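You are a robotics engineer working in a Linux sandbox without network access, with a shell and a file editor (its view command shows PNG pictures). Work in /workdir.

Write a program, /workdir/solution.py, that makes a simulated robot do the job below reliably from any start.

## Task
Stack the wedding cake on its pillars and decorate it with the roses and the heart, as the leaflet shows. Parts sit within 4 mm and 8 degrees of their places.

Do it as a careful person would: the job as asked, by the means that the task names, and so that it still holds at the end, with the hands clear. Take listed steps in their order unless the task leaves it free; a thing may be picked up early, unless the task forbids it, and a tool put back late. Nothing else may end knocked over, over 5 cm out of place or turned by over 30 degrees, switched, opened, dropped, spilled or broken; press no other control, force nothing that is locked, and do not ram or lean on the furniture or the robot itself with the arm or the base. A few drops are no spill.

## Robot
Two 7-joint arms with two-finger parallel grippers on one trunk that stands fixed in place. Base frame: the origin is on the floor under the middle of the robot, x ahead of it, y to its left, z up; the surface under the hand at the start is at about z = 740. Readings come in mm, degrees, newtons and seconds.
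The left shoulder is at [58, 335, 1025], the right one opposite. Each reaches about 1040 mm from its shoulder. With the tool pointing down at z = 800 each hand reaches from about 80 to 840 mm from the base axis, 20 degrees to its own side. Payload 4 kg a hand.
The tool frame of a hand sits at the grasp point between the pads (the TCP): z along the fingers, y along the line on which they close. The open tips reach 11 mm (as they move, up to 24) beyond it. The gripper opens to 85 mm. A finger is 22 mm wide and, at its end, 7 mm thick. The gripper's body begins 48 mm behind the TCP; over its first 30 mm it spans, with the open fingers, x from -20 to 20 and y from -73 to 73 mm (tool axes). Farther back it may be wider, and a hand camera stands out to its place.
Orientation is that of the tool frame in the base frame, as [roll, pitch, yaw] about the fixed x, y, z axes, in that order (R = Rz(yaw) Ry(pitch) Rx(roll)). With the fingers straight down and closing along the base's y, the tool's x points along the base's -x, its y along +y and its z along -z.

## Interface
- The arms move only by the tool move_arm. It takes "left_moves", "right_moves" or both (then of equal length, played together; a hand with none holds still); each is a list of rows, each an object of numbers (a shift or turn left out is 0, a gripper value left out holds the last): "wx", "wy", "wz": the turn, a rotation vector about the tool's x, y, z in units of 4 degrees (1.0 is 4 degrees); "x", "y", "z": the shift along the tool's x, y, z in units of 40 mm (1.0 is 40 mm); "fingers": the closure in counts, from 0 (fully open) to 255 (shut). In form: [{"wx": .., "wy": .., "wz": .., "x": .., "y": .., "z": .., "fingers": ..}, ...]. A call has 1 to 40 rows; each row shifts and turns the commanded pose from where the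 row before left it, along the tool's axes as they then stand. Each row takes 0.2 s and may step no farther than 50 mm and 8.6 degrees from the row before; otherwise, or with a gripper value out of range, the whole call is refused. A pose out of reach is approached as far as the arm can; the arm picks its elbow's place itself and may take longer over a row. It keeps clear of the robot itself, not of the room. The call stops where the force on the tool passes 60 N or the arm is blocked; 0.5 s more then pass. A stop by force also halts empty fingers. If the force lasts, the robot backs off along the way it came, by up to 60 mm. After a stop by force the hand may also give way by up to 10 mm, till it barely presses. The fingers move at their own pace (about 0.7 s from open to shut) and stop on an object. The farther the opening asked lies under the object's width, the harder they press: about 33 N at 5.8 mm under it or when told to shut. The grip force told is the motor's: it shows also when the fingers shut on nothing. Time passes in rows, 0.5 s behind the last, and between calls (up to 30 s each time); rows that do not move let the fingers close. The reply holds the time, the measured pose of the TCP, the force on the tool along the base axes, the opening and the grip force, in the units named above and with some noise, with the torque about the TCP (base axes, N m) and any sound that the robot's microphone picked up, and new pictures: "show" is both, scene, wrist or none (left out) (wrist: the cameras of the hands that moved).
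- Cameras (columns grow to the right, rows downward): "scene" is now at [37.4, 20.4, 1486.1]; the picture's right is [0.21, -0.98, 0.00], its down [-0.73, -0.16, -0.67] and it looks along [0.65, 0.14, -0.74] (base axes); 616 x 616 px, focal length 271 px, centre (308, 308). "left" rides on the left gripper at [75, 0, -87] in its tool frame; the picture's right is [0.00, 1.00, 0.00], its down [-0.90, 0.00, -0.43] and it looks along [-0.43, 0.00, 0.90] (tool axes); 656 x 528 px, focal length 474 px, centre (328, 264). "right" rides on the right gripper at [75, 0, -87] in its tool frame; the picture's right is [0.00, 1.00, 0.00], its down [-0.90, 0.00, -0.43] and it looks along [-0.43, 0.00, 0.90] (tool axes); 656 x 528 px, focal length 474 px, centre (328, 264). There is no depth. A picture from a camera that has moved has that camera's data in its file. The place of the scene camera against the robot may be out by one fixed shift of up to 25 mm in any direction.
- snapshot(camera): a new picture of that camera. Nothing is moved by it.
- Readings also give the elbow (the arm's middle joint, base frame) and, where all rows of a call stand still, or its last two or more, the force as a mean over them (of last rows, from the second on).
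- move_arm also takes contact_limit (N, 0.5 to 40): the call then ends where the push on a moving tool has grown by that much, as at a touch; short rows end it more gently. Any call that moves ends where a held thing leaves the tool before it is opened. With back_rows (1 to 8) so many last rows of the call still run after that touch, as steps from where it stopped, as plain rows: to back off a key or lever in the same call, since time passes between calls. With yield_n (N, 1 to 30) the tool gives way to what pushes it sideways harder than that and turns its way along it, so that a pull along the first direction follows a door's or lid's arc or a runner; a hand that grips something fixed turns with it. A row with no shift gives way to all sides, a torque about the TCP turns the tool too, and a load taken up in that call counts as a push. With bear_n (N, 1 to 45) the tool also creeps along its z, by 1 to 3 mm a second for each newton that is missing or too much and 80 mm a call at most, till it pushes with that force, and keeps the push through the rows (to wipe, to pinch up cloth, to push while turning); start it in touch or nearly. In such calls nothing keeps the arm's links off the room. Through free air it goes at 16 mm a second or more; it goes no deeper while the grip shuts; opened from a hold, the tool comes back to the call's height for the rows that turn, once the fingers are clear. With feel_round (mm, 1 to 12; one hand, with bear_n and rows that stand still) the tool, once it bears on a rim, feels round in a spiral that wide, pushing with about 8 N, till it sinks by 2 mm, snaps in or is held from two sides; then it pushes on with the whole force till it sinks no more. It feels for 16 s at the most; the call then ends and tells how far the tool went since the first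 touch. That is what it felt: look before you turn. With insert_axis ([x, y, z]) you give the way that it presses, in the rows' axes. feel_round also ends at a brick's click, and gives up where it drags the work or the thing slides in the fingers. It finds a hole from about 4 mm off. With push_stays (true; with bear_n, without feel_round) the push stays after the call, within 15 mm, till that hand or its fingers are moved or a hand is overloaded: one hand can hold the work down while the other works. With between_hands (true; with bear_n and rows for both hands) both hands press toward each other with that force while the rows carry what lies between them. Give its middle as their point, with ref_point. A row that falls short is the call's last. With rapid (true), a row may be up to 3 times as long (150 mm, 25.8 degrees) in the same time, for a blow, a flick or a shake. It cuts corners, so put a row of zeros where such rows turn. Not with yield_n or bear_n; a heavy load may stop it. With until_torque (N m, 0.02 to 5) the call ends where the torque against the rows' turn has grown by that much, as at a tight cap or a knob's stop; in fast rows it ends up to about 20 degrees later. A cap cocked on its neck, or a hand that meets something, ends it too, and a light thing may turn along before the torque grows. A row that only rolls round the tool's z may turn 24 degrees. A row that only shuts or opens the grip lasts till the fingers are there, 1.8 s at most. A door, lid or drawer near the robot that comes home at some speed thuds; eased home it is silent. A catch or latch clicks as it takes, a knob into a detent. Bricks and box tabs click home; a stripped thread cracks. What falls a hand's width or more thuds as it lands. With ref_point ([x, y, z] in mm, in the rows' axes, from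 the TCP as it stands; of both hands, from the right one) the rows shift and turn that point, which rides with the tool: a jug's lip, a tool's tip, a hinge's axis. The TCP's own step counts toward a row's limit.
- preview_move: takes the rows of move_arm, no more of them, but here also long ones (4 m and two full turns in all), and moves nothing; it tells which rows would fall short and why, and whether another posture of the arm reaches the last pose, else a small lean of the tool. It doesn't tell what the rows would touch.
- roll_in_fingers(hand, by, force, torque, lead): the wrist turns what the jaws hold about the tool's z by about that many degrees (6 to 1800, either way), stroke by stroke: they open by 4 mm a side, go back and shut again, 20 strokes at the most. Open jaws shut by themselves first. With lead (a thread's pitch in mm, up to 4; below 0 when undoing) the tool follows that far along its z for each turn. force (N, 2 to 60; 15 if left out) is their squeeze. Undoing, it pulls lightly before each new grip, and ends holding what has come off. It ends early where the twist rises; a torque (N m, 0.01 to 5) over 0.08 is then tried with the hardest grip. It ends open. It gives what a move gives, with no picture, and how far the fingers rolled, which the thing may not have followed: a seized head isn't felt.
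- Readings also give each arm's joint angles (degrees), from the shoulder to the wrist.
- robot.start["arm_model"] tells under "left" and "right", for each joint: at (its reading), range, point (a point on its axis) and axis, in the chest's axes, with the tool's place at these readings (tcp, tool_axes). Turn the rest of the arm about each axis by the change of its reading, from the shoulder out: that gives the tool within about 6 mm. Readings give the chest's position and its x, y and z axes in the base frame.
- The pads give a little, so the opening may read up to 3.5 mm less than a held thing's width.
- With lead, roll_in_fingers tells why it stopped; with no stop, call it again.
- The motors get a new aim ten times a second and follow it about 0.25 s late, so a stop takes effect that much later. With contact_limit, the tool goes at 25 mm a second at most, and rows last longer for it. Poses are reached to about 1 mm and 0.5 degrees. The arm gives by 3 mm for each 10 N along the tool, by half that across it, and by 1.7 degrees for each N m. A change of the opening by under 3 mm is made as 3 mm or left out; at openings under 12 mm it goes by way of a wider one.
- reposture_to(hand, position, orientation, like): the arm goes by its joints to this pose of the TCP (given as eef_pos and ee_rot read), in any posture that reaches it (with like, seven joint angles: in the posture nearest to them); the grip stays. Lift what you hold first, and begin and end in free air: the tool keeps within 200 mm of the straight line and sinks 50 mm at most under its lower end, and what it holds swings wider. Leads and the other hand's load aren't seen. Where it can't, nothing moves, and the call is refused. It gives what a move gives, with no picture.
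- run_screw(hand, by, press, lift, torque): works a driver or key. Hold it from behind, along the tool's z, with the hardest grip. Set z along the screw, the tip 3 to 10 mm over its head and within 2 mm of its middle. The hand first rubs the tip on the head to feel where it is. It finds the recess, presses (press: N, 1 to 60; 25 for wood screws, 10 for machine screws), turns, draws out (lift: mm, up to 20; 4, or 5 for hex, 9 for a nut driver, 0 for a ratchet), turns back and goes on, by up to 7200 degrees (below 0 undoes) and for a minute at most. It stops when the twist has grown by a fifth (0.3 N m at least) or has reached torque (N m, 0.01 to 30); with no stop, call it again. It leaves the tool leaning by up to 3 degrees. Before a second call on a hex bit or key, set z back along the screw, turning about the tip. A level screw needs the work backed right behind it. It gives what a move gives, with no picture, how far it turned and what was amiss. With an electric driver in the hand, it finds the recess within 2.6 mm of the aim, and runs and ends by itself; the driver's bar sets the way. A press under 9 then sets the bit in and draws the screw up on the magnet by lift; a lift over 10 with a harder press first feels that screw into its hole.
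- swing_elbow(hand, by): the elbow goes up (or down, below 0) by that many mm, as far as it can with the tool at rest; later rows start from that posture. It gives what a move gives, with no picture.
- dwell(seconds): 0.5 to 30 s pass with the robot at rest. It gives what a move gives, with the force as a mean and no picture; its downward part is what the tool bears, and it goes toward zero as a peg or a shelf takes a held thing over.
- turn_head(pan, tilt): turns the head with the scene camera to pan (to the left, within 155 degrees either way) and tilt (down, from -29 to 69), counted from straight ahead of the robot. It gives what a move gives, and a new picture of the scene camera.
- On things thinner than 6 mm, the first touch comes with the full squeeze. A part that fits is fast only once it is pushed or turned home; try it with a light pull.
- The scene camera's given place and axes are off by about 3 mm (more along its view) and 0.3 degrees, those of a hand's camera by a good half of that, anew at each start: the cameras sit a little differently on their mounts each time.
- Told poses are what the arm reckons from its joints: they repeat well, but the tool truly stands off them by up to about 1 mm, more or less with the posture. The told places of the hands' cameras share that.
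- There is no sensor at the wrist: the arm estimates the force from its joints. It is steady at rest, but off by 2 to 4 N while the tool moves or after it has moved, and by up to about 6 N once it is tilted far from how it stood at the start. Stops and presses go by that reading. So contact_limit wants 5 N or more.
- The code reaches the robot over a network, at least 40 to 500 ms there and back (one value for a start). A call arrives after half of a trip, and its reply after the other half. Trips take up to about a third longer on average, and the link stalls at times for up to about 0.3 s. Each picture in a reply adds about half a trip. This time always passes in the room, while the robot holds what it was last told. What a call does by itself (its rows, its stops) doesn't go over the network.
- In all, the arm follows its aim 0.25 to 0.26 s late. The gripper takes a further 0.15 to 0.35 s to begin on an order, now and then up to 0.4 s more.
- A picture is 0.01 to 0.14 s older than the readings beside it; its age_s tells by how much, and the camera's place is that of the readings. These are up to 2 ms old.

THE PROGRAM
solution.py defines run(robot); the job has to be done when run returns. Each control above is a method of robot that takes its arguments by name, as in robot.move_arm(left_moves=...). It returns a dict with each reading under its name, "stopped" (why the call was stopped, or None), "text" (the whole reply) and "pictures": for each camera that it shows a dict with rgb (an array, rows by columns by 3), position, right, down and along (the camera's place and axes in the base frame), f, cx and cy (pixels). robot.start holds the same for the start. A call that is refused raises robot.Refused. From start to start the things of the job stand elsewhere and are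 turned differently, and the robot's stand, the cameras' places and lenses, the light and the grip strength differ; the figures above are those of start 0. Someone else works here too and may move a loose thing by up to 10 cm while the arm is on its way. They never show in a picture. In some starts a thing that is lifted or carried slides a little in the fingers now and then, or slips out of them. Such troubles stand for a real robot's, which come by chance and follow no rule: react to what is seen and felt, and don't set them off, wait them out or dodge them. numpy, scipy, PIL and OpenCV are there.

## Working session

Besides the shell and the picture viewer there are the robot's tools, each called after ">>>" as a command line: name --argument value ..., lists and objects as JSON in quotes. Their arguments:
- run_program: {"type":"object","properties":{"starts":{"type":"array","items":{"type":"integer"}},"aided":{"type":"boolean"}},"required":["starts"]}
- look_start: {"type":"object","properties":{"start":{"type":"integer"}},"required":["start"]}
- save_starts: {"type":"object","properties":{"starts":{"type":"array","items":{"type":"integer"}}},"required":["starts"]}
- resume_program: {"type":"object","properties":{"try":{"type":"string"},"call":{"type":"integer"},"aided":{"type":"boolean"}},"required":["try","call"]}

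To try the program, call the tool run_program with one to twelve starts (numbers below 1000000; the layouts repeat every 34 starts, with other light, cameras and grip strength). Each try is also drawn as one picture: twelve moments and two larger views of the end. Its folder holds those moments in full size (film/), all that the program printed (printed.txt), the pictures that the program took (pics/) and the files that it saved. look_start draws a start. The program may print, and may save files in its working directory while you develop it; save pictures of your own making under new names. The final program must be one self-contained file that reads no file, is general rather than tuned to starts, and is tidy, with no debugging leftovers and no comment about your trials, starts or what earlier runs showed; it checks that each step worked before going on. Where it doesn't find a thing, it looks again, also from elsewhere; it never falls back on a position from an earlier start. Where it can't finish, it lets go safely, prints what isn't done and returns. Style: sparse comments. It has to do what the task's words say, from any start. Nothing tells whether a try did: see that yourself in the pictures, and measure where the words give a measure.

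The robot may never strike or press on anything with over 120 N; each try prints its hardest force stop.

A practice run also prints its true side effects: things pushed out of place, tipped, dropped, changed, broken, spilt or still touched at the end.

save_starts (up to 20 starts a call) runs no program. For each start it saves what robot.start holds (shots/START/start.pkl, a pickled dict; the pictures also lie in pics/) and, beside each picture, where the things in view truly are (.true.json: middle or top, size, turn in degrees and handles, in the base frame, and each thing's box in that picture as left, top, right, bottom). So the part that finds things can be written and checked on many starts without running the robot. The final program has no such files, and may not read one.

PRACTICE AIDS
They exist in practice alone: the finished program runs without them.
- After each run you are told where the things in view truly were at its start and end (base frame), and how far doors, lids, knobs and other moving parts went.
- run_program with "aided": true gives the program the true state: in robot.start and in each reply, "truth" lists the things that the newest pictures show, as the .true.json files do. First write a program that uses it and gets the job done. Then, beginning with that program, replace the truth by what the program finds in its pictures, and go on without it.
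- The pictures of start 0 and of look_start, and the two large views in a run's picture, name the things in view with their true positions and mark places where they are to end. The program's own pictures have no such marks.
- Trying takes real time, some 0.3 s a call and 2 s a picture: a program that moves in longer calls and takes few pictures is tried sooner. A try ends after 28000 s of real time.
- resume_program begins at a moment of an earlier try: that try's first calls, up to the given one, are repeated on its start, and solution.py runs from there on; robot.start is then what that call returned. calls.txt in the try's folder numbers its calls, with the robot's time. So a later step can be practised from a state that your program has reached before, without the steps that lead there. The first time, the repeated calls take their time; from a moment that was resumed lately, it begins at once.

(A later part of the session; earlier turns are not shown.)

```bash
cd /workdir; ls; ls dev runs; cat dev/base.py; echo ------; cat solution.py | tail -80
```

```text
dev
pics
runs
shots
solution.py
start0
dev:
base.py
geo.py
mont.py
up.py

runs:
002_start1
003_start0
004_start0
005_start0
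006_start0
007_start0
008_start0
009_start0
010_start0
011_start0
012_start0
import numpy as np, cv2, pickle
from scipy.spatial.transform import Rotation as Rot

def rpy(a): return Rot.from_euler('xyz', a, degrees=True).as_matrix()
def Rz(d): return Rot.from_euler('z', d, degrees=True).as_matrix()
def Ry(d): return Rot.from_euler('y', d, degrees=True).as_matrix()
def Rx(d): return Rot.from_euler('x', d, degrees=True).as_matrix()
DOWN = np.diag([-1.0, 1.0, -1.0])
CAM = np.array([75.0, 0, -87.0])

class Bot:
    def __init__(s, robot):
        s.r = robot; s.last = robot.start; s.n = 0
    def pose(s, h):
        return np.array(s.last[h + '_eef_pos'], float), rpy(s.last[h + '_ee_rot'])
    def rows(s, p0, R0, p, R, step=40.0, turn=7.0):
        rv = Rot.from_matrix(R0.T @ R).as_rotvec(degrees=True)
        n = max(1, int(np.ceil(max(np.linalg.norm(p - p0) / step, np.linalg.norm(rv) / turn))))
        out = []; Rk = R0
        for i in range(n):
            d = Rk.T @ (p - p0) / n / 40; w = rv / n / 4
            out.append(dict(x=float(d[0]), y=float(d[1]), z=float(d[2]), wx=float(w[0]), wy=float(w[1]), wz=float(w[2])))
            Rk = Rk @ Rot.from_rotvec(rv / n, degrees=True).as_matrix()
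        return out
    def go(s, h, p, R=None, step=40.0, turn=7.0, fingers=None, **kw):
        p0, R0 = s.pose(h)
        R = R0 if R is None else R
        rows = s.rows(p0, R0, np.array(p, float), R, step, turn)
        if fingers is not None: rows[0]['fingers'] = fingers
        for i in range(0, len(rows), 40):
            s.last = s.r.move_arm(**{h + '_moves': rows[i:i + 40]}, **kw)
            if s.last['stopped']: break
        p1, R1 = s.pose(h)
        print('go', h, np.round(p, 1), 'err', np.round(p1 - p, 1), np.round(Rot.from_matrix(R1 @ R.T).as_rotvec(degrees=True), 2), 'F', s.last[h + '_force'], 'w', s.last[h + '_grip_width'], s.last[h + '_gripper_force'], s.last['stopped'])
        return s.last
    def grip(s, h, c, n=1):
        s.last = s.r.move_arm(**{h + '_moves': [dict(fingers=c)] * n})
        print('grip', h, c, 'w', s.last[h + '_grip_width'], s.last[h + '_gripper_force'], 'F', s.last[h + '_force'], s.last['stopped'])
    def snap(s, c, name=None):
        r = s.r.snapshot(camera=c)
        pic = r['pictures'][c]
        if name:
            pickle.dump((pic, r.get('truth'), {k: v for k, v in s.last.items() if k not in ('pictures', 'truth')}), open(name + '.pkl', 'wb'))
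        return pic
    def look(s, h, target, dist, elev, az=0.0, name=None):
        # camera axis points at target, elev degrees under the horizon, heading az
        R = Rz(az) @ Ry(-(64.4 - elev)) @ DOWN
        ax = R @ np.array([-0.4317, 0, 0.902])
        p = np.array(target, float) - ax * dist - R @ CAM
        s.go(h, p, R)
        return s.snap(h, name)

def ori(h, a): return Rz(h) @ Ry(-a) @ DOWN
def ext(w): return 11 + np.sqrt(57.5 ** 2 - (37 - (85.4 - w) / 2) ** 2) - 44
def cnt(w): return int(np.clip(round((85.3 - w) / 85.3 * 255), 0, 255))
UP = np.array([0, 0, 1.0])
def tcp_for(base, h, tilt, a, zA, w):
    R = ori(h, tilt)
    A = np.array(base, float) + Rz(h) @ [a, 0, zA]
    return A - R @ [-11, 0, ext(w)], R
def fine(b, h, p, R):
    b.go(h, p, R)
    b.last = b.r.move_arm(**{h + '_moves': [{}]})
    if np.linalg.norm(b.pose(h)[0] - p) > 0.4: b.go(h, p, R)
KIND = dict(big=(15, 8.5, 10, 34, 50, 24), rose=(15, 8.5, 10, 26, 42, 24), long=(35, 11, 31, 14.6, 32, 32), short=(35, 8, 18, 12, 29, 24), heart=(35, 14, 39, 40, 56, 24))
def transfer(b, kind, src, h0, dst, h1, name):
    tilt, a, zA, w, wo, spike = KIND[kind]
    p, R = tcp_for(src, h0, tilt, a, zA, w)
    q, Q = tcp_for(dst, h1, tilt, a, zA, w)
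    top = max(p[2] + 105, q[2] + spike + 75 if kind != 'heart' else q[2] + spike + 15)
    p0 = b.pose('left')[0]
    b.go('left', [p[0], p[1], max(p0[2], p[2] + 70)] - R[:, 2] * [40, 40, 0], R, fingers=cnt(wo))
    fine(b, 'left', p + 45 * UP, R); b.snap('left', name + '_pre')
    b.go('left', p, R, contact_limit=8)
    b.grip('left', cnt(w - 6))
    b.snap('left', name + '_grip')
    b.go('left', p + (spike + 8) * UP, R, step=10)
    b.go('left', p + 100 * UP - R[:, 2] * [20, 20, 0], R)
    b.snap('left', name + '_held')
    b.go('left', np.r_[p[:2] - R[:2, 2] * 80, top], R)
    b.go('left', np.r_[q[:2], top], Q)
    fine(b, 'left', q + (spike + 6) * UP, Q); b.snap('left', name + '_hover')
    b.go('left', q - 1 * UP, Q, step=4, contact_limit=6)
    b.grip('left', cnt(wo))
    b.go('left', q + 50 * UP, Q, step=15)
    b.snap('left', name + '_done')
    b.go('left', np.r_[q[:2], top], Q)
    print(name, dst, [(t['name'], t['centre'], t['tilt']) for t in b.r.snapshot(camera='scene')['truth'] if np.hypot(*(np.array(t['centre'][:2]) - dst[:2])) < 15])

def both(b, cmd, poses, **kw):
    mv = {}
    for h in ('left', 'right'):
        rows = []; p0, R0 = cmd[h]
        for ps in poses:
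            p, R = ps[h]
            d = R0.T @ (p - p0) / 40; w = Rot.from_matrix(R0.T @ R).as_rotvec(degrees=True) / 4
            rows.append(dict(x=float(d[0]), y=float(d[1]), z=float(d[2]), wx=float(w[0]), wy=float(w[1]), wz=float(w[2])))
            p0, R0 = p, R
        cmd[h] = (p0, R0); mv[h + '_moves'] = rows
    b.last = b.r.move_arm(**mv, **kw)
    print('both', [(np.round(b.pose(h)[0] - cmd[h][0], 1).tolist(), b.last[h + '_force']) for h in cmd], b.last['stopped'], b.last['t'])
def clamp(c, beta, gl, gr):
    return dict(left=tcp_for(c, beta, 0, 87.6 + gl, 3, 56), right=tcp_for(c, beta, 15, -64.6 - gr, 7.5, 56))

def cradle(c, beta, g, lean=18, w=70, low=0.8):
    x = np.sqrt(71.3 ** 2 - (w / 2) ** 2)
    zA = low + 22 * np.sin(np.radians(lean))
    a = x - (11 - zA) * np.tan(np.radians(lean)) + g
    out = {}
    for h, s in (('left', 1), ('right', -1)):
        R = ori(beta, -s * lean)
        A = np.array(c, float) + Rz(beta) @ [s * a, 0, zA]
        out[h] = (A - R @ [11 * s, 0, ext(w)], R)
    return out
def tier(b, n, cam='right'):
    r = b.r.snapshot(camera=cam)
    print(n, [(t['centre'], t['yaw'], t['tilt'], t['foot_top_z']) for t in r['truth'] if 'middle' in t['name']])
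    pickle.dump((r['pictures'][cam], None), open(n + '.pkl', 'wb'))
ease = lambda n: (1 - np.cos(np.linspace(0, np.pi, n + 1)[1:])) / 2
------
    p0 = b.pose('left')[0]
    b.go('left', [p[0], p[1], max(p0[2], p[2] + 70)] - R[:, 2] * [40, 40, 0], R, fingers=cnt(wo))
    fine(b, 'left', p + 45 * UP, R); b.snap('left', name + '_pre')
    b.go('left', p, R, contact_limit=8)
    b.grip('left', cnt(w - 6))
    b.snap('left', name + '_grip')
    b.go('left', p + (spike + 8) * UP, R, step=10)
    b.go('left', p + 100 * UP - R[:, 2] * [20, 20, 0], R)
    b.snap('left', name + '_held')
    b.go('left', np.r_[p[:2] - R[:2, 2] * 80, top], R)
    b.go('left', np.r_[q[:2], top], Q)
    fine(b, 'left', q + (spike + 6) * UP, Q); b.snap('left', name + '_hover')
    b.go('left', q - 1 * UP, Q, step=4, contact_limit=6)
    b.grip('left', cnt(wo))
    b.go('left', q + 50 * UP, Q, step=15)
    b.snap('left', name + '_done')
    b.go('left', np.r_[q[:2], top], Q)
    print(name, dst, [(t['name'], t['centre'], t['tilt']) for t in b.r.snapshot(camera='scene')['truth'] if np.hypot(*(np.array(t['centre'][:2]) - dst[:2])) < 15])

def both(b, cmd, poses, **kw):
    mv = {}
    for h in ('left', 'right'):
        rows = []; p0, R0 = cmd[h]
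        for ps in poses:
            p, R = ps[h]
            d = R0.T @ (p - p0) / 40; w = Rot.from_matrix(R0.T @ R).as_rotvec(degrees=True) / 4
            rows.append(dict(x=float(d[0]), y=float(d[1]), z=float(d[2]), wx=float(w[0]), wy=float(w[1]), wz=float(w[2])))
            p0, R0 = p, R
        cmd[h] = (p0, R0); mv[h + '_moves'] = rows
    b.last = b.r.move_arm(**mv, **kw)
    print('both', [(np.round(b.pose(h)[0] - cmd[h][0], 1).tolist(), b.last[h + '_force']) for h in cmd], b.last['stopped'], b.last['t'])
def clamp(c, beta, gl, gr):
    return dict(left=tcp_for(c, beta, 0, 87.6 + gl, 3, 56), right=tcp_for(c, beta, 15, -64.6 - gr, 7.5, 56))

def cradle(c, beta, g, lean=18, w=70, low=0.8):
    x = np.sqrt(71.3 ** 2 - (w / 2) ** 2)
    zA = low + 22 * np.sin(np.radians(lean))
    a = x - (11 - zA) * np.tan(np.radians(lean)) + g
    out = {}
    for h, s in (('left', 1), ('right', -1)):
        R = ori(beta, -s * lean)
        A = np.array(c, float) + Rz(beta) @ [s * a, 0, zA]
        out[h] = (A - R @ [11 * s, 0, ext(w)], R)
    return out
def tier(b, n, cam='right'):
    r = b.r.snapshot(camera=cam)
    print(n, [(t['centre'], t['yaw'], t['tilt'], t['foot_top_z']) for t in r['truth'] if 'middle' in t['name']])
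    pickle.dump((r['pictures'][cam], None), open(n + '.pkl', 'wb'))
ease = lambda n: (1 - np.cos(np.linspace(0, np.pi, n + 1)[1:])) / 2

def run(robot):
    b = Bot(robot)
    c0 = np.array([586.5, 410, 740]); ax = Rz(50) @ [1, 0, 0]
    c1 = c0 - 110 * ax
    p, R = clamp(c0, 50, 8, 0)['left']
    b.go('left', p + 200 * UP, R, fingers=cnt(56))
    b.go('left', p + 90 * UP, R)
    b.go('left', p, R, step=15, contact_limit=8)
    p, R = clamp(c1, 50, 0, 0)['left']
    b.go('left', p, R, step=6)
    b.go('left', p + 10 * ax, R)
    b.go('left', p + 10 * ax + 80 * UP, R, fingers=cnt(70))
    beta = 75; ax = Rz(beta) @ [1, 0, 0]
    r = robot.snapshot(camera='left')
    c1 = np.array([t['centre'] for t in r['truth'] if 'middle' in t['name']][0]); c1[2] = 740; print(c1)
    p, R = cradle(c1, beta, 8)['left']
    b.go('left', p + 80 * UP, R); b.go('left', p, R, step=15)
    p, R = cradle(c1, beta, 8)['right']
    b.go('right', [350, -100, 1000], ori(30, 15), fingers=cnt(70))
    b.go('right', p + 100 * UP - 80 * ax, R); b.snap('right', 'r_pre')
    b.go('right', p - 15 * ax + 15 * UP, R)
    b.go('right', p, R, contact_limit=8)
    cmd = {h: b.pose(h) for h in ('left', 'right')}
    for g in (0, -2, -4):
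        both(b, cmd, [cradle(c1, beta, g)] * 3)
    tier(b, 'g4')
    for z in (3, 6, 10, 15):
        both(b, cmd, [cradle(c1 + z * UP, beta, g)] * 3)
        tier(b, 'z%d' % z)
    robot.dwell(seconds=15); tier(b, 'wait')
```

```bash
cd /workdir; cat dev/geo.py; cat dev/mont.py; ls shots/0 shots/0/pics; cat shots/0/pics/000_scene.true.json | head -c 5000
```

```text
import pickle,numpy as np,cv2,sys
sys.path.insert(0,'/workdir/dev')
from base import *
from scipy.optimize import least_squares
np.set_printoptions(precision=2,suppress=True,linewidth=170)
a=np.arctan2(0.4303,0.9027)
C0=np.array([[0,1,0],[-np.cos(a),0,-np.sin(a)],[-np.sin(a),0,np.cos(a)]]).T
def cam(p,q=np.zeros(6)):
    t,C=np.array(p['position']),np.stack([p['right'],p['down'],p['along']],1)
    return t+C@C0.T@q[:3], C@Rot.from_rotvec(q[3:],degrees=True).as_matrix()
def proj(P,t,C,f=474.4,c=(327.5,263.5)):
    v=(np.atleast_2d(P)-t)@C; return v[:,:2]/v[:,2:]*f+c
def ray(u,t,C):
    d=C@np.r_[(np.array(u)-(327.5,263.5))/474.4,1]; return d
def pat(q):
    a=np.radians(q[2]+np.arange(8)*45); r=np.tile([70,50.91],4)
    return np.c_[np.r_[q[0],q[0]+r*np.cos(a)],np.r_[q[1],q[1]+r*np.sin(a)],np.full(9,822.)]
QL=np.array([0.71,-1.45,0.95,0.06,-0.04,0.17])
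def ortho(p,q,centre,zr,half,k=10):
    # resample the picture on the vertical plane through centre, facing the camera
    t,C=cam(p,q); d=np.array(centre)-t[:2]; d/=np.linalg.norm(d); s=np.array([d[1],-d[0]])
    X,Z=np.meshgrid(np.arange(-half,half,1/k),np.arange(zr[1],zr[0],-1/k))
    P=np.stack([centre[0]+X*s[0],centre[1]+X*s[1],Z],-1)
    u=proj(P.reshape(-1,3),t,C).reshape(*X.shape,2).astype(np.float32)
    im=cv2.remap(p['rgb'][:,:,::-1].copy(),u[...,0],u[...,1],cv2.INTER_CUBIC)
    for z in range(int(np.ceil(zr[0]/5))*5,zr[1],5):
        y=int((zr[1]-z)*k); cv2.line(im,(0,y),(12,y),(0,255,0)); cv2.line(im,(half*k-4,y),(half*k+4,y),(255,0,0))
        if z%10==0: cv2.putText(im,str(z),(13,y+4),0,.4,(0,255,0))
    for x in range(-half//5*5,half,5): cv2.line(im,((x+half)*k,0),((x+half)*k,14 if x%10==0 else 7),(0,255,0))
    return im
def topview(p,q,centre,z,half,k=6):
    t,C=cam(p,q)
    X,Y=np.meshgrid(np.arange(half,-half,-1/k),np.arange(half,-half,-1/k),indexing='ij')
    P=np.stack([centre[0]+X,centre[1]+Y,X*0+z],-1)
    u=proj(P.reshape(-1,3),t,C).reshape(*X.shape,2).astype(np.float32)
    im=cv2.remap(p['rgb'][:,:,::-1].copy(),u[...,0],u[...,1],cv2.INTER_CUBIC)
    for x in range(-half//10*10,half,10):
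        for y in range(-half//10*10,half,10): cv2.circle(im,((x+half)*k,(y+half)*k),1 if x or y else 3,(255,0,0),-1)
    return im
QR=np.array([-0.85,1.2,-1.14,-0.09,-0.1,-0.02])
import pickle,cv2,numpy as np,sys
# mont.py dir cols scale names...   (crop optional via env CROP=x0,y0,x1,y1 in the upright picture)
import os
d=sys.argv[1]; cols=int(sys.argv[2]); k=float(sys.argv[3]); I=[]
for n in sys.argv[4:]:
    im=pickle.load(open(f'{d}/{n}.pkl','rb'))[0]['rgb'][:,:,::-1] if not n.endswith('png') else cv2.imread(f'{d}/{n}')
    if im.shape[1]==656: im=im[::-1,::-1]
    if 'CROP' in os.environ:
        x0,y0,x1,y1=map(int,os.environ['CROP'].split(',')); im=im[y0:y1,x0:x1]
    im=cv2.resize(im,None,fx=k,fy=k,interpolation=cv2.INTER_CUBIC if k>1 else cv2.INTER_AREA)
    cv2.putText(im,n,(3,14),0,.5,(0,255,0)); I.append(im)
H=max(i.shape[0] for i in I); W=max(i.shape[1] for i in I)
I=[cv2.copyMakeBorder(i,0,H-i.shape[0],0,W-i.shape[1],0) for i in I]
while len(I)%cols: I.append(I[0]*0)
cv2.imwrite('/tmp/m.png',np.vstack([np.hstack(I[i:i+cols]) for i in range(0,len(I),cols)]))
shots/0:
pics
start.pkl

shots/0/pics:
000_left.json
000_left.png
000_left.true.json
000_right.json
000_right.png
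000_right.true.json
000_scene.json
000_scene.png
000_scene.true.json
{"time_s": 0.0, "things": [{"name": "bottom cake tier", "centre": [667.0, 182.0, 781.0], "size": [224.0, 224.0, 82.0], "yaw": -91.0, "tilt": 0, "foot_top_z": [740.0, 822.0], "box": [272, 276, 334, 333]}, {"name": "middle cake tier", "centre": [586.0, 409.0, 773.0], "size": [143.0, 143.0, 66.0], "yaw": -91.0, "tilt": 0, "foot_top_z": [740.0, 806.0], "box": [214, 292, 255, 329]}, {"name": "small cake tier", "centre": [745.0, 425.0, 769.0], "size": [81.0, 81.0, 59.0], "yaw": -95.0, "tilt": 0, "foot_top_z": [740.0, 799.0], "box": [236, 273, 258, 290]}, {"name": "long pillar", "centre": [724.0, -12.0, 802.0], "size": [20.0, 20.0, 105.0], "yaw": -93.0, "tilt": 0, "foot_top_z": [750.0, 855.0], "box": [357, 282, 366, 299]}, {"name": "short pillar", "centre": [672.0, -10.0, 796.0], "size": [17.0, 17.0, 77.0], "yaw": -93.0, "tilt": 0, "foot_top_z": [758.0, 835.0], "box": [356, 297, 363, 310]}, {"name": "sugar rose", "centre": [568.0, -5.0, 781.0], "size": [27.0, 27.0, 46.0], "yaw": -93.0, "tilt": 0, "foot_top_z": [758.0, 804.0], "box": [349, 325, 359, 334]}, {"name": "long pillar", "centre": [722.0, -62.0, 802.0], "size": [20.0, 20.0, 105.0], "yaw": -93.0, "tilt": 0, "foot_top_z": [750.0, 855.0], "box": [372, 285, 381, 302]}, {"name": "short pillar", "centre": [670.0, -60.0, 796.0], "size": [17.0, 17.0, 77.0], "yaw": -93.0, "tilt": 0, "foot_top_z": [758.0, 835.0], "box": [370, 300, 378, 313]}, {"name": "sugar rose", "centre": [566.0, -55.0, 781.0], "size": [27.0, 27.0, 46.0], "yaw": -93.0, "tilt": 0, "foot_top_z": [758.0, 804.0], "box": [365, 328, 375, 337]}, {"name": "long pillar", "centre": [719.0, -112.0, 802.0], "size": [20.0, 20.0, 105.0], "yaw": -93.0, "tilt": 0, "foot_top_z": [750.0, 855.0], "box": [386, 287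, 396, 305]}, {"name": "short pillar", "centre": [667.0, -110.0, 796.0], "size": [17.0, 17.0, 77.0], "yaw": -93.0, "tilt": 0, "foot_top_z": [758.0, 835.0], "box": [385, 303, 394, 316]}, {"name": "sugar rose", "centre": [563.0, -105.0, 781.0], "size": [27.0, 27.0, 46.0], "yaw": -93.0, "tilt": 0, "foot_top_z": [758.0, 804.0], "box": [382, 332, 392, 341]}, {"name": "long pillar", "centre": [717.0, -162.0, 802.0], "size": [20.0, 20.0, 105.0], "yaw": -93.0, "tilt": 0, "foot_top_z": [750.0, 855.0], "box": [401, 290, 412, 308]}, {"name": "short pillar", "centre": [665.0, -160.0, 796.0], "size": [17.0, 17.0, 77.0], "yaw": -93.0, "tilt": 0, "foot_top_z": [758.0, 835.0], "box": [401, 306, 409, 319]}, {"name": "sugar rose", "centre": [561.0, -155.0, 781.0], "size": [27.0, 27.0, 46.0], "yaw": -93.0, "tilt": 0, "foot_top_z": [758.0, 804.0], "box": [398, 335, 408, 344]}, {"name": "large sugar rose", "centre": [619.0, -33.0, 783.0], "size": [35.0, 35.0, 50.0], "yaw": -93.0, "tilt": 0, "foot_top_z": [758.0, 808.0], "box": [358, 313, 370, 324]}]}
```

View /workdir/start0/pics/000_scene.png

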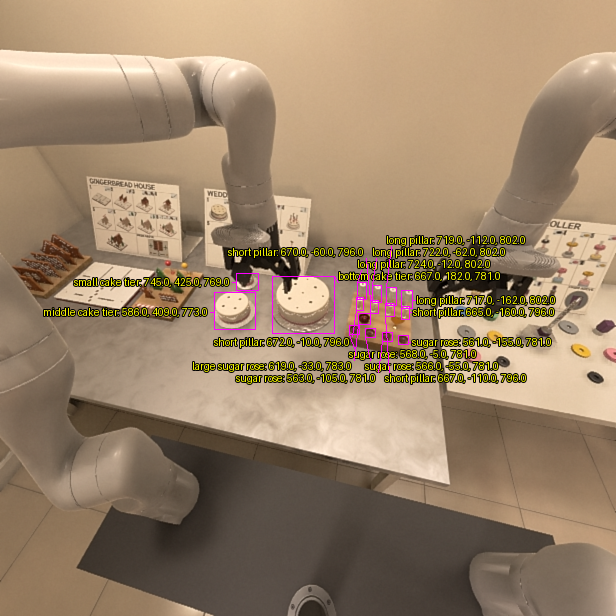

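```bash
cd /workdir; for d in runs/003_start0 runs/004_start0 runs/005_start0 runs/006_start0 runs/008_start0 runs/009_start0 runs/012_start0; do echo $d; ls $d | tr '\n' ' '; echo; done; ls pics
```

```text
runs/003_start0
calls.txt film film.png leaf0.pkl leaf0.png leaf1.pkl leaf1.png pics printed.txt rack0.pkl rack0.png rack1.pkl rack1.png solution.py 
runs/004_start0
bot0.pkl bot0.png bot1.pkl bot1.png calls.txt film film.png leaf0.pkl leaf0.png leaf1.pkl leaf1.png leaf2.pkl leaf2.png leaf3.pkl leaf3.png mid0.pkl mid0.png mid1.pkl mid1.png mid2.pkl mid2.png mid3.pkl mid3.png pics printed.txt small0.pkl small0.png solution.py 
runs/005_start0
a0.pkl a0.png a1.pkl a1.png a2.pkl a2.png calls.txt film film.png g0.pkl g0.png pics printed.txt r0.pkl r0.png r1.pkl r1.png s0.pkl s0.png solution.py 
runs/006_start0
F100.pkl F150.pkl F200.pkl F230.pkl F255.pkl F50.pkl G0.pkl G1.pkl L0.pkl L1.pkl L10.pkl L2.pkl L3.pkl L4.pkl L5.pkl L6.pkl L7.pkl L8.pkl L9.pkl R0.pkl R1.pkl R2.pkl R3.pkl calls.txt film film.png pics printed.txt solution.py 
runs/008_start0
calls.txt film film.png l_over.pkl l_pre.pkl l_up.pkl pics printed.txt r_done.pkl r_down.pkl r_over.pkl r_pre.pkl r_up.pkl solution.py 
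runs/009_start0
a.pkl calls.txt film film.png g-2.pkl g-4.pkl g-6.pkl g0.pkl g2.pkl g4.pkl l0.pkl l1.pkl pics printed.txt solution.py z2.pkl z5.pkl z9.pkl 
runs/012_start0
calls.txt film film.png g4.pkl pics printed.txt r_pre.pkl solution.py wait.pkl z10.pkl z15.pkl z3.pkl z6.pkl 
```

```bash
cd /workdir; python3 dev/mont.py runs/004_start0 2 1 leaf0 leaf1 leaf2 leaf3; cp /tmp/m.png /tmp/m1.png; python3 dev/mont.py runs/004_start0 2 1 mid0 mid1 mid2 mid3
```

```text
(no output)
```

View /tmp/m1.png

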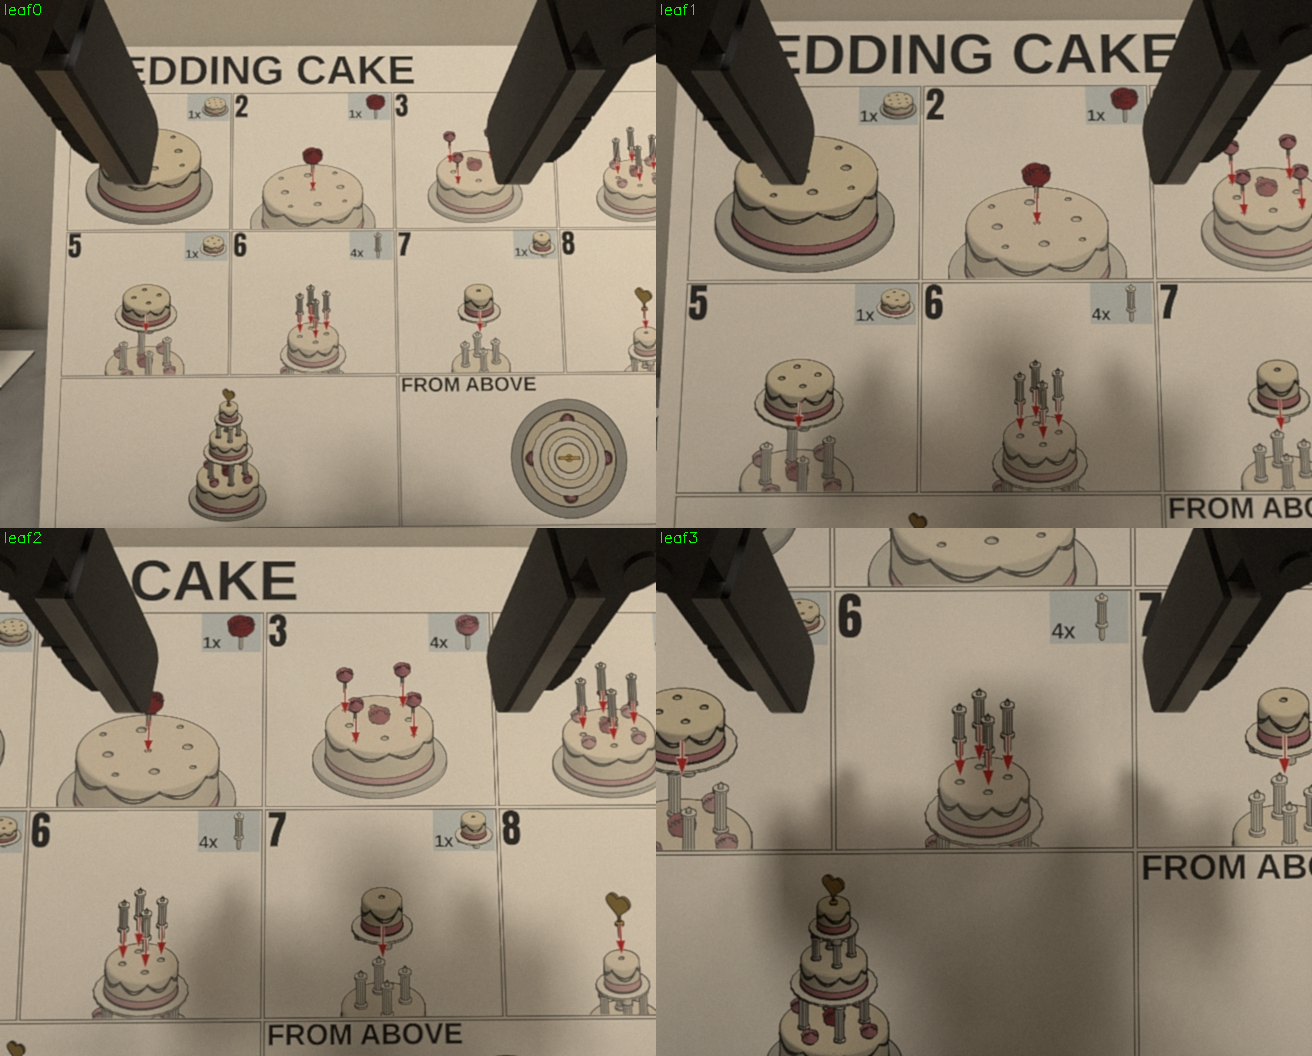

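View /tmp/m.png

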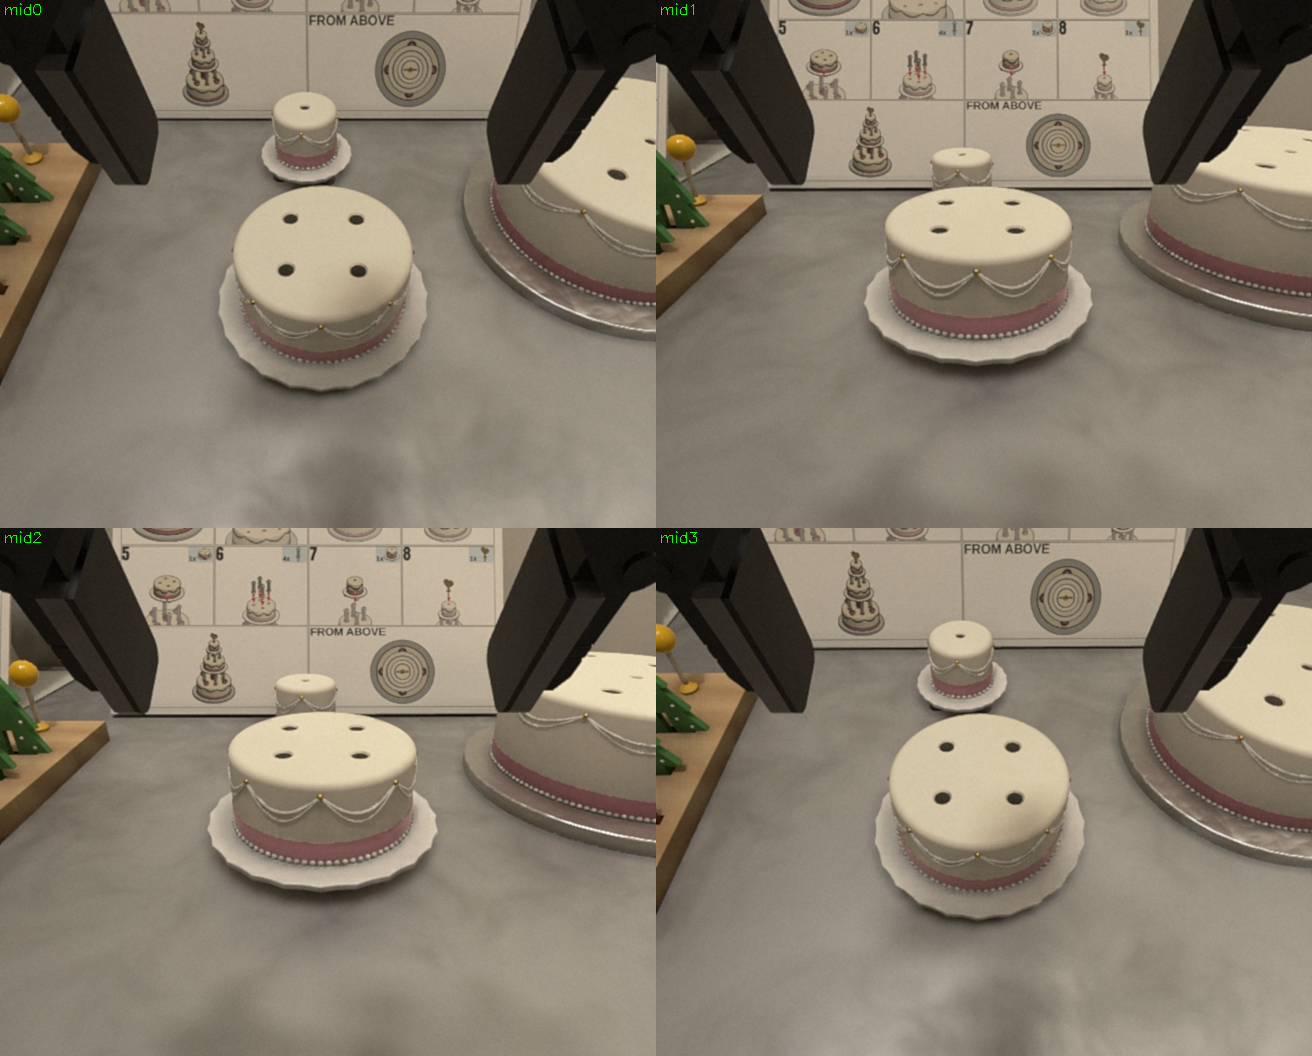

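```bash
cd /workdir; cat runs/012_start0/printed.txt | cut -c1-220; python3 dev/mont.py runs/012_start0 3 0.8 g4 z3 z6 z10 z15 wait; cat runs/012_start0/calls.txt | tail -30 | cut -c1-160
```

```text
go left [640.9 474.8 963. ] err [0.4 0.2 0. ] [-0.09  0.21 -0.1 ] F [-0.4, -0.7, -0.6] w 55.6 0.0 None
go left [640.9 474.8 853. ] err [0.8 0.6 1.5] [ 0.01 -0.14 -0.1 ] F [0.9, -0.4, 0.2] w 55.6 0.0 None
go left [640.9 474.8 763. ] err [ 0.   0.3 -1. ] [ 0.01 -0.14 -0.1 ] F [0.0, 0.5, 0.0] w 55.6 0.1 None
go left [565.  384.4 763. ] err [-0.   1.   0.4] [ 0.58 -0.09  0.4 ] F [-0.5, 1.5, 0.4] w 55.6 0.0 None
go left [571.5 392.1 763. ] err [ 0.7 -0.3  0.2] [-0.17  0.27 -0.1 ] F [0.5, -0.2, -0.1] w 55.6 0.0 None
go left [571.5 392.1 843. ] err [-0.1  0.8 -0.2] [ 0.01 -0.14 -0.1 ] F [0.3, 1.3, -1.3] w 69.5 0.1 None
[516. 325. 740.]
go left [537.9 406.7 839.9] err [-1.3 -1.6  0. ] [-0.1   0.03  0.2 ] F [-0.1, 0.8, -0.6] w 69.5 0.0 None
go left [537.9 406.7 759.9] err [ 0.4  0.7 -0.9] [-0.19  0.05 -0.3 ] F [1.3, -0.5, 1.0] w 69.5 0.1 None
go right [ 350 -100 1000] err [-0.2  0.   0.3] [0.  0.  0.1] F [0.8, -2.0, -0.1] w 70.3 0.0 None
go right [473.4 166.  859.9] err [ 0.8 -0.1 -0.3] [ 0.19 -0.05 -0.  ] F [-0.6, -0.9, -0.4] w 69.9 0.0 None
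go right [490.2 228.8 774.9] err [ 0.2 -0.1  0.6] [-0.17  0.14 -0.17] F [0.1, -0.1, 0.8] w 70.3 0.0 None
go right [494.1 243.3 759.9] err [-0.   0.4 -0.7] [-0.17  0.14 -0.17] F [0.3, -0.4, 0.6] w 70.3 0.0 None
both [([-0.4, -0.2, 0.5], [0.5, 1.5, -1.5]), ([-0.1, -0.5, 0.6], [-0.6, -1.1, 0.9])] None 227.1
both [([0.0, 1.1, 0.4], [1.3, 4.3, -1.7]), ([-0.0, -1.1, 0.4], [-1.5, -3.3, 1.3])] None 228.5
both [([0.4, 0.9, 0.7], [1.0, 3.8, -0.6]), ([-0.1, -1.6, 0.2], [-1.0, -2.7, -1.4])] None 229.9
g4 [([516.0, 324.0, 773.0], -88.0, 0, [740.0, 806.0])]
both [([-0.3, 0.5, -1.0], [0.2, 2.4, -1.9]), ([0.2, -1.1, -0.8], [-0.7, -1.9, -1.9])] None 231.8
z3 [([515.0, 324.0, 775.0], -88.0, 0, [742.0, 808.0])]
both [([0.0, 0.2, -0.4], [0.6, 1.5, -2.9]), ([0.4, -1.0, -0.2], [-0.7, -1.3, -2.5])] None 233.7
z6 [([516.0, 324.0, 778.0], -88.0, 0, [744.0, 812.0])]
both [([0.4, 0.2, -0.2], [-0.1, 2.7, -3.3]), ([-0.0, -1.3, 0.1], [-0.3, -2.4, -2.2])] None 235.6
z10 [([516.0, 324.0, 781.0], -88.0, 0, [748.0, 815.0])]
both [([0.2, -0.3, 0.1], [-0.7, 0.3, -1.6]), ([0.4, -1.1, -0.7], [-0.1, -0.1, 0.7])] None 238.2
z15 [([517.0, 332.0, 773.0], -86.0, 0, [740.0, 806.0])]
wait [([517.0, 332.0, 773.0], -86.0, 0, [740.0, 806.0])]
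138 194.4 s move_arm
139 194.7 s snapshot
140 197.6 s move_arm
141 199.1 s move_arm
142 203.5 s move_arm
143 209.1 s move_arm
144 210.1 s move_arm
145 211.5 s move_arm
146 211.8 s snapshot
147 214.5 s move_arm
148 216.7 s move_arm
149 219.3 s move_arm
150 222.1 s move_arm
151 222.4 s snapshot
152 224.0 s move_arm
153 225.7 s move_arm
154 227.1 s move_arm
155 228.5 s move_arm
156 229.9 s move_arm
157 230.2 s snapshot
158 231.8 s move_arm
159 232.1 s snapshot
160 233.7 s move_arm
161 234.0 s snapshot
162 235.6 s move_arm
163 235.9 s snapshot
164 238.2 s move_arm
165 238.5 s snapshot
166 254.5 s dwell
167 254.8 s snapshot
```

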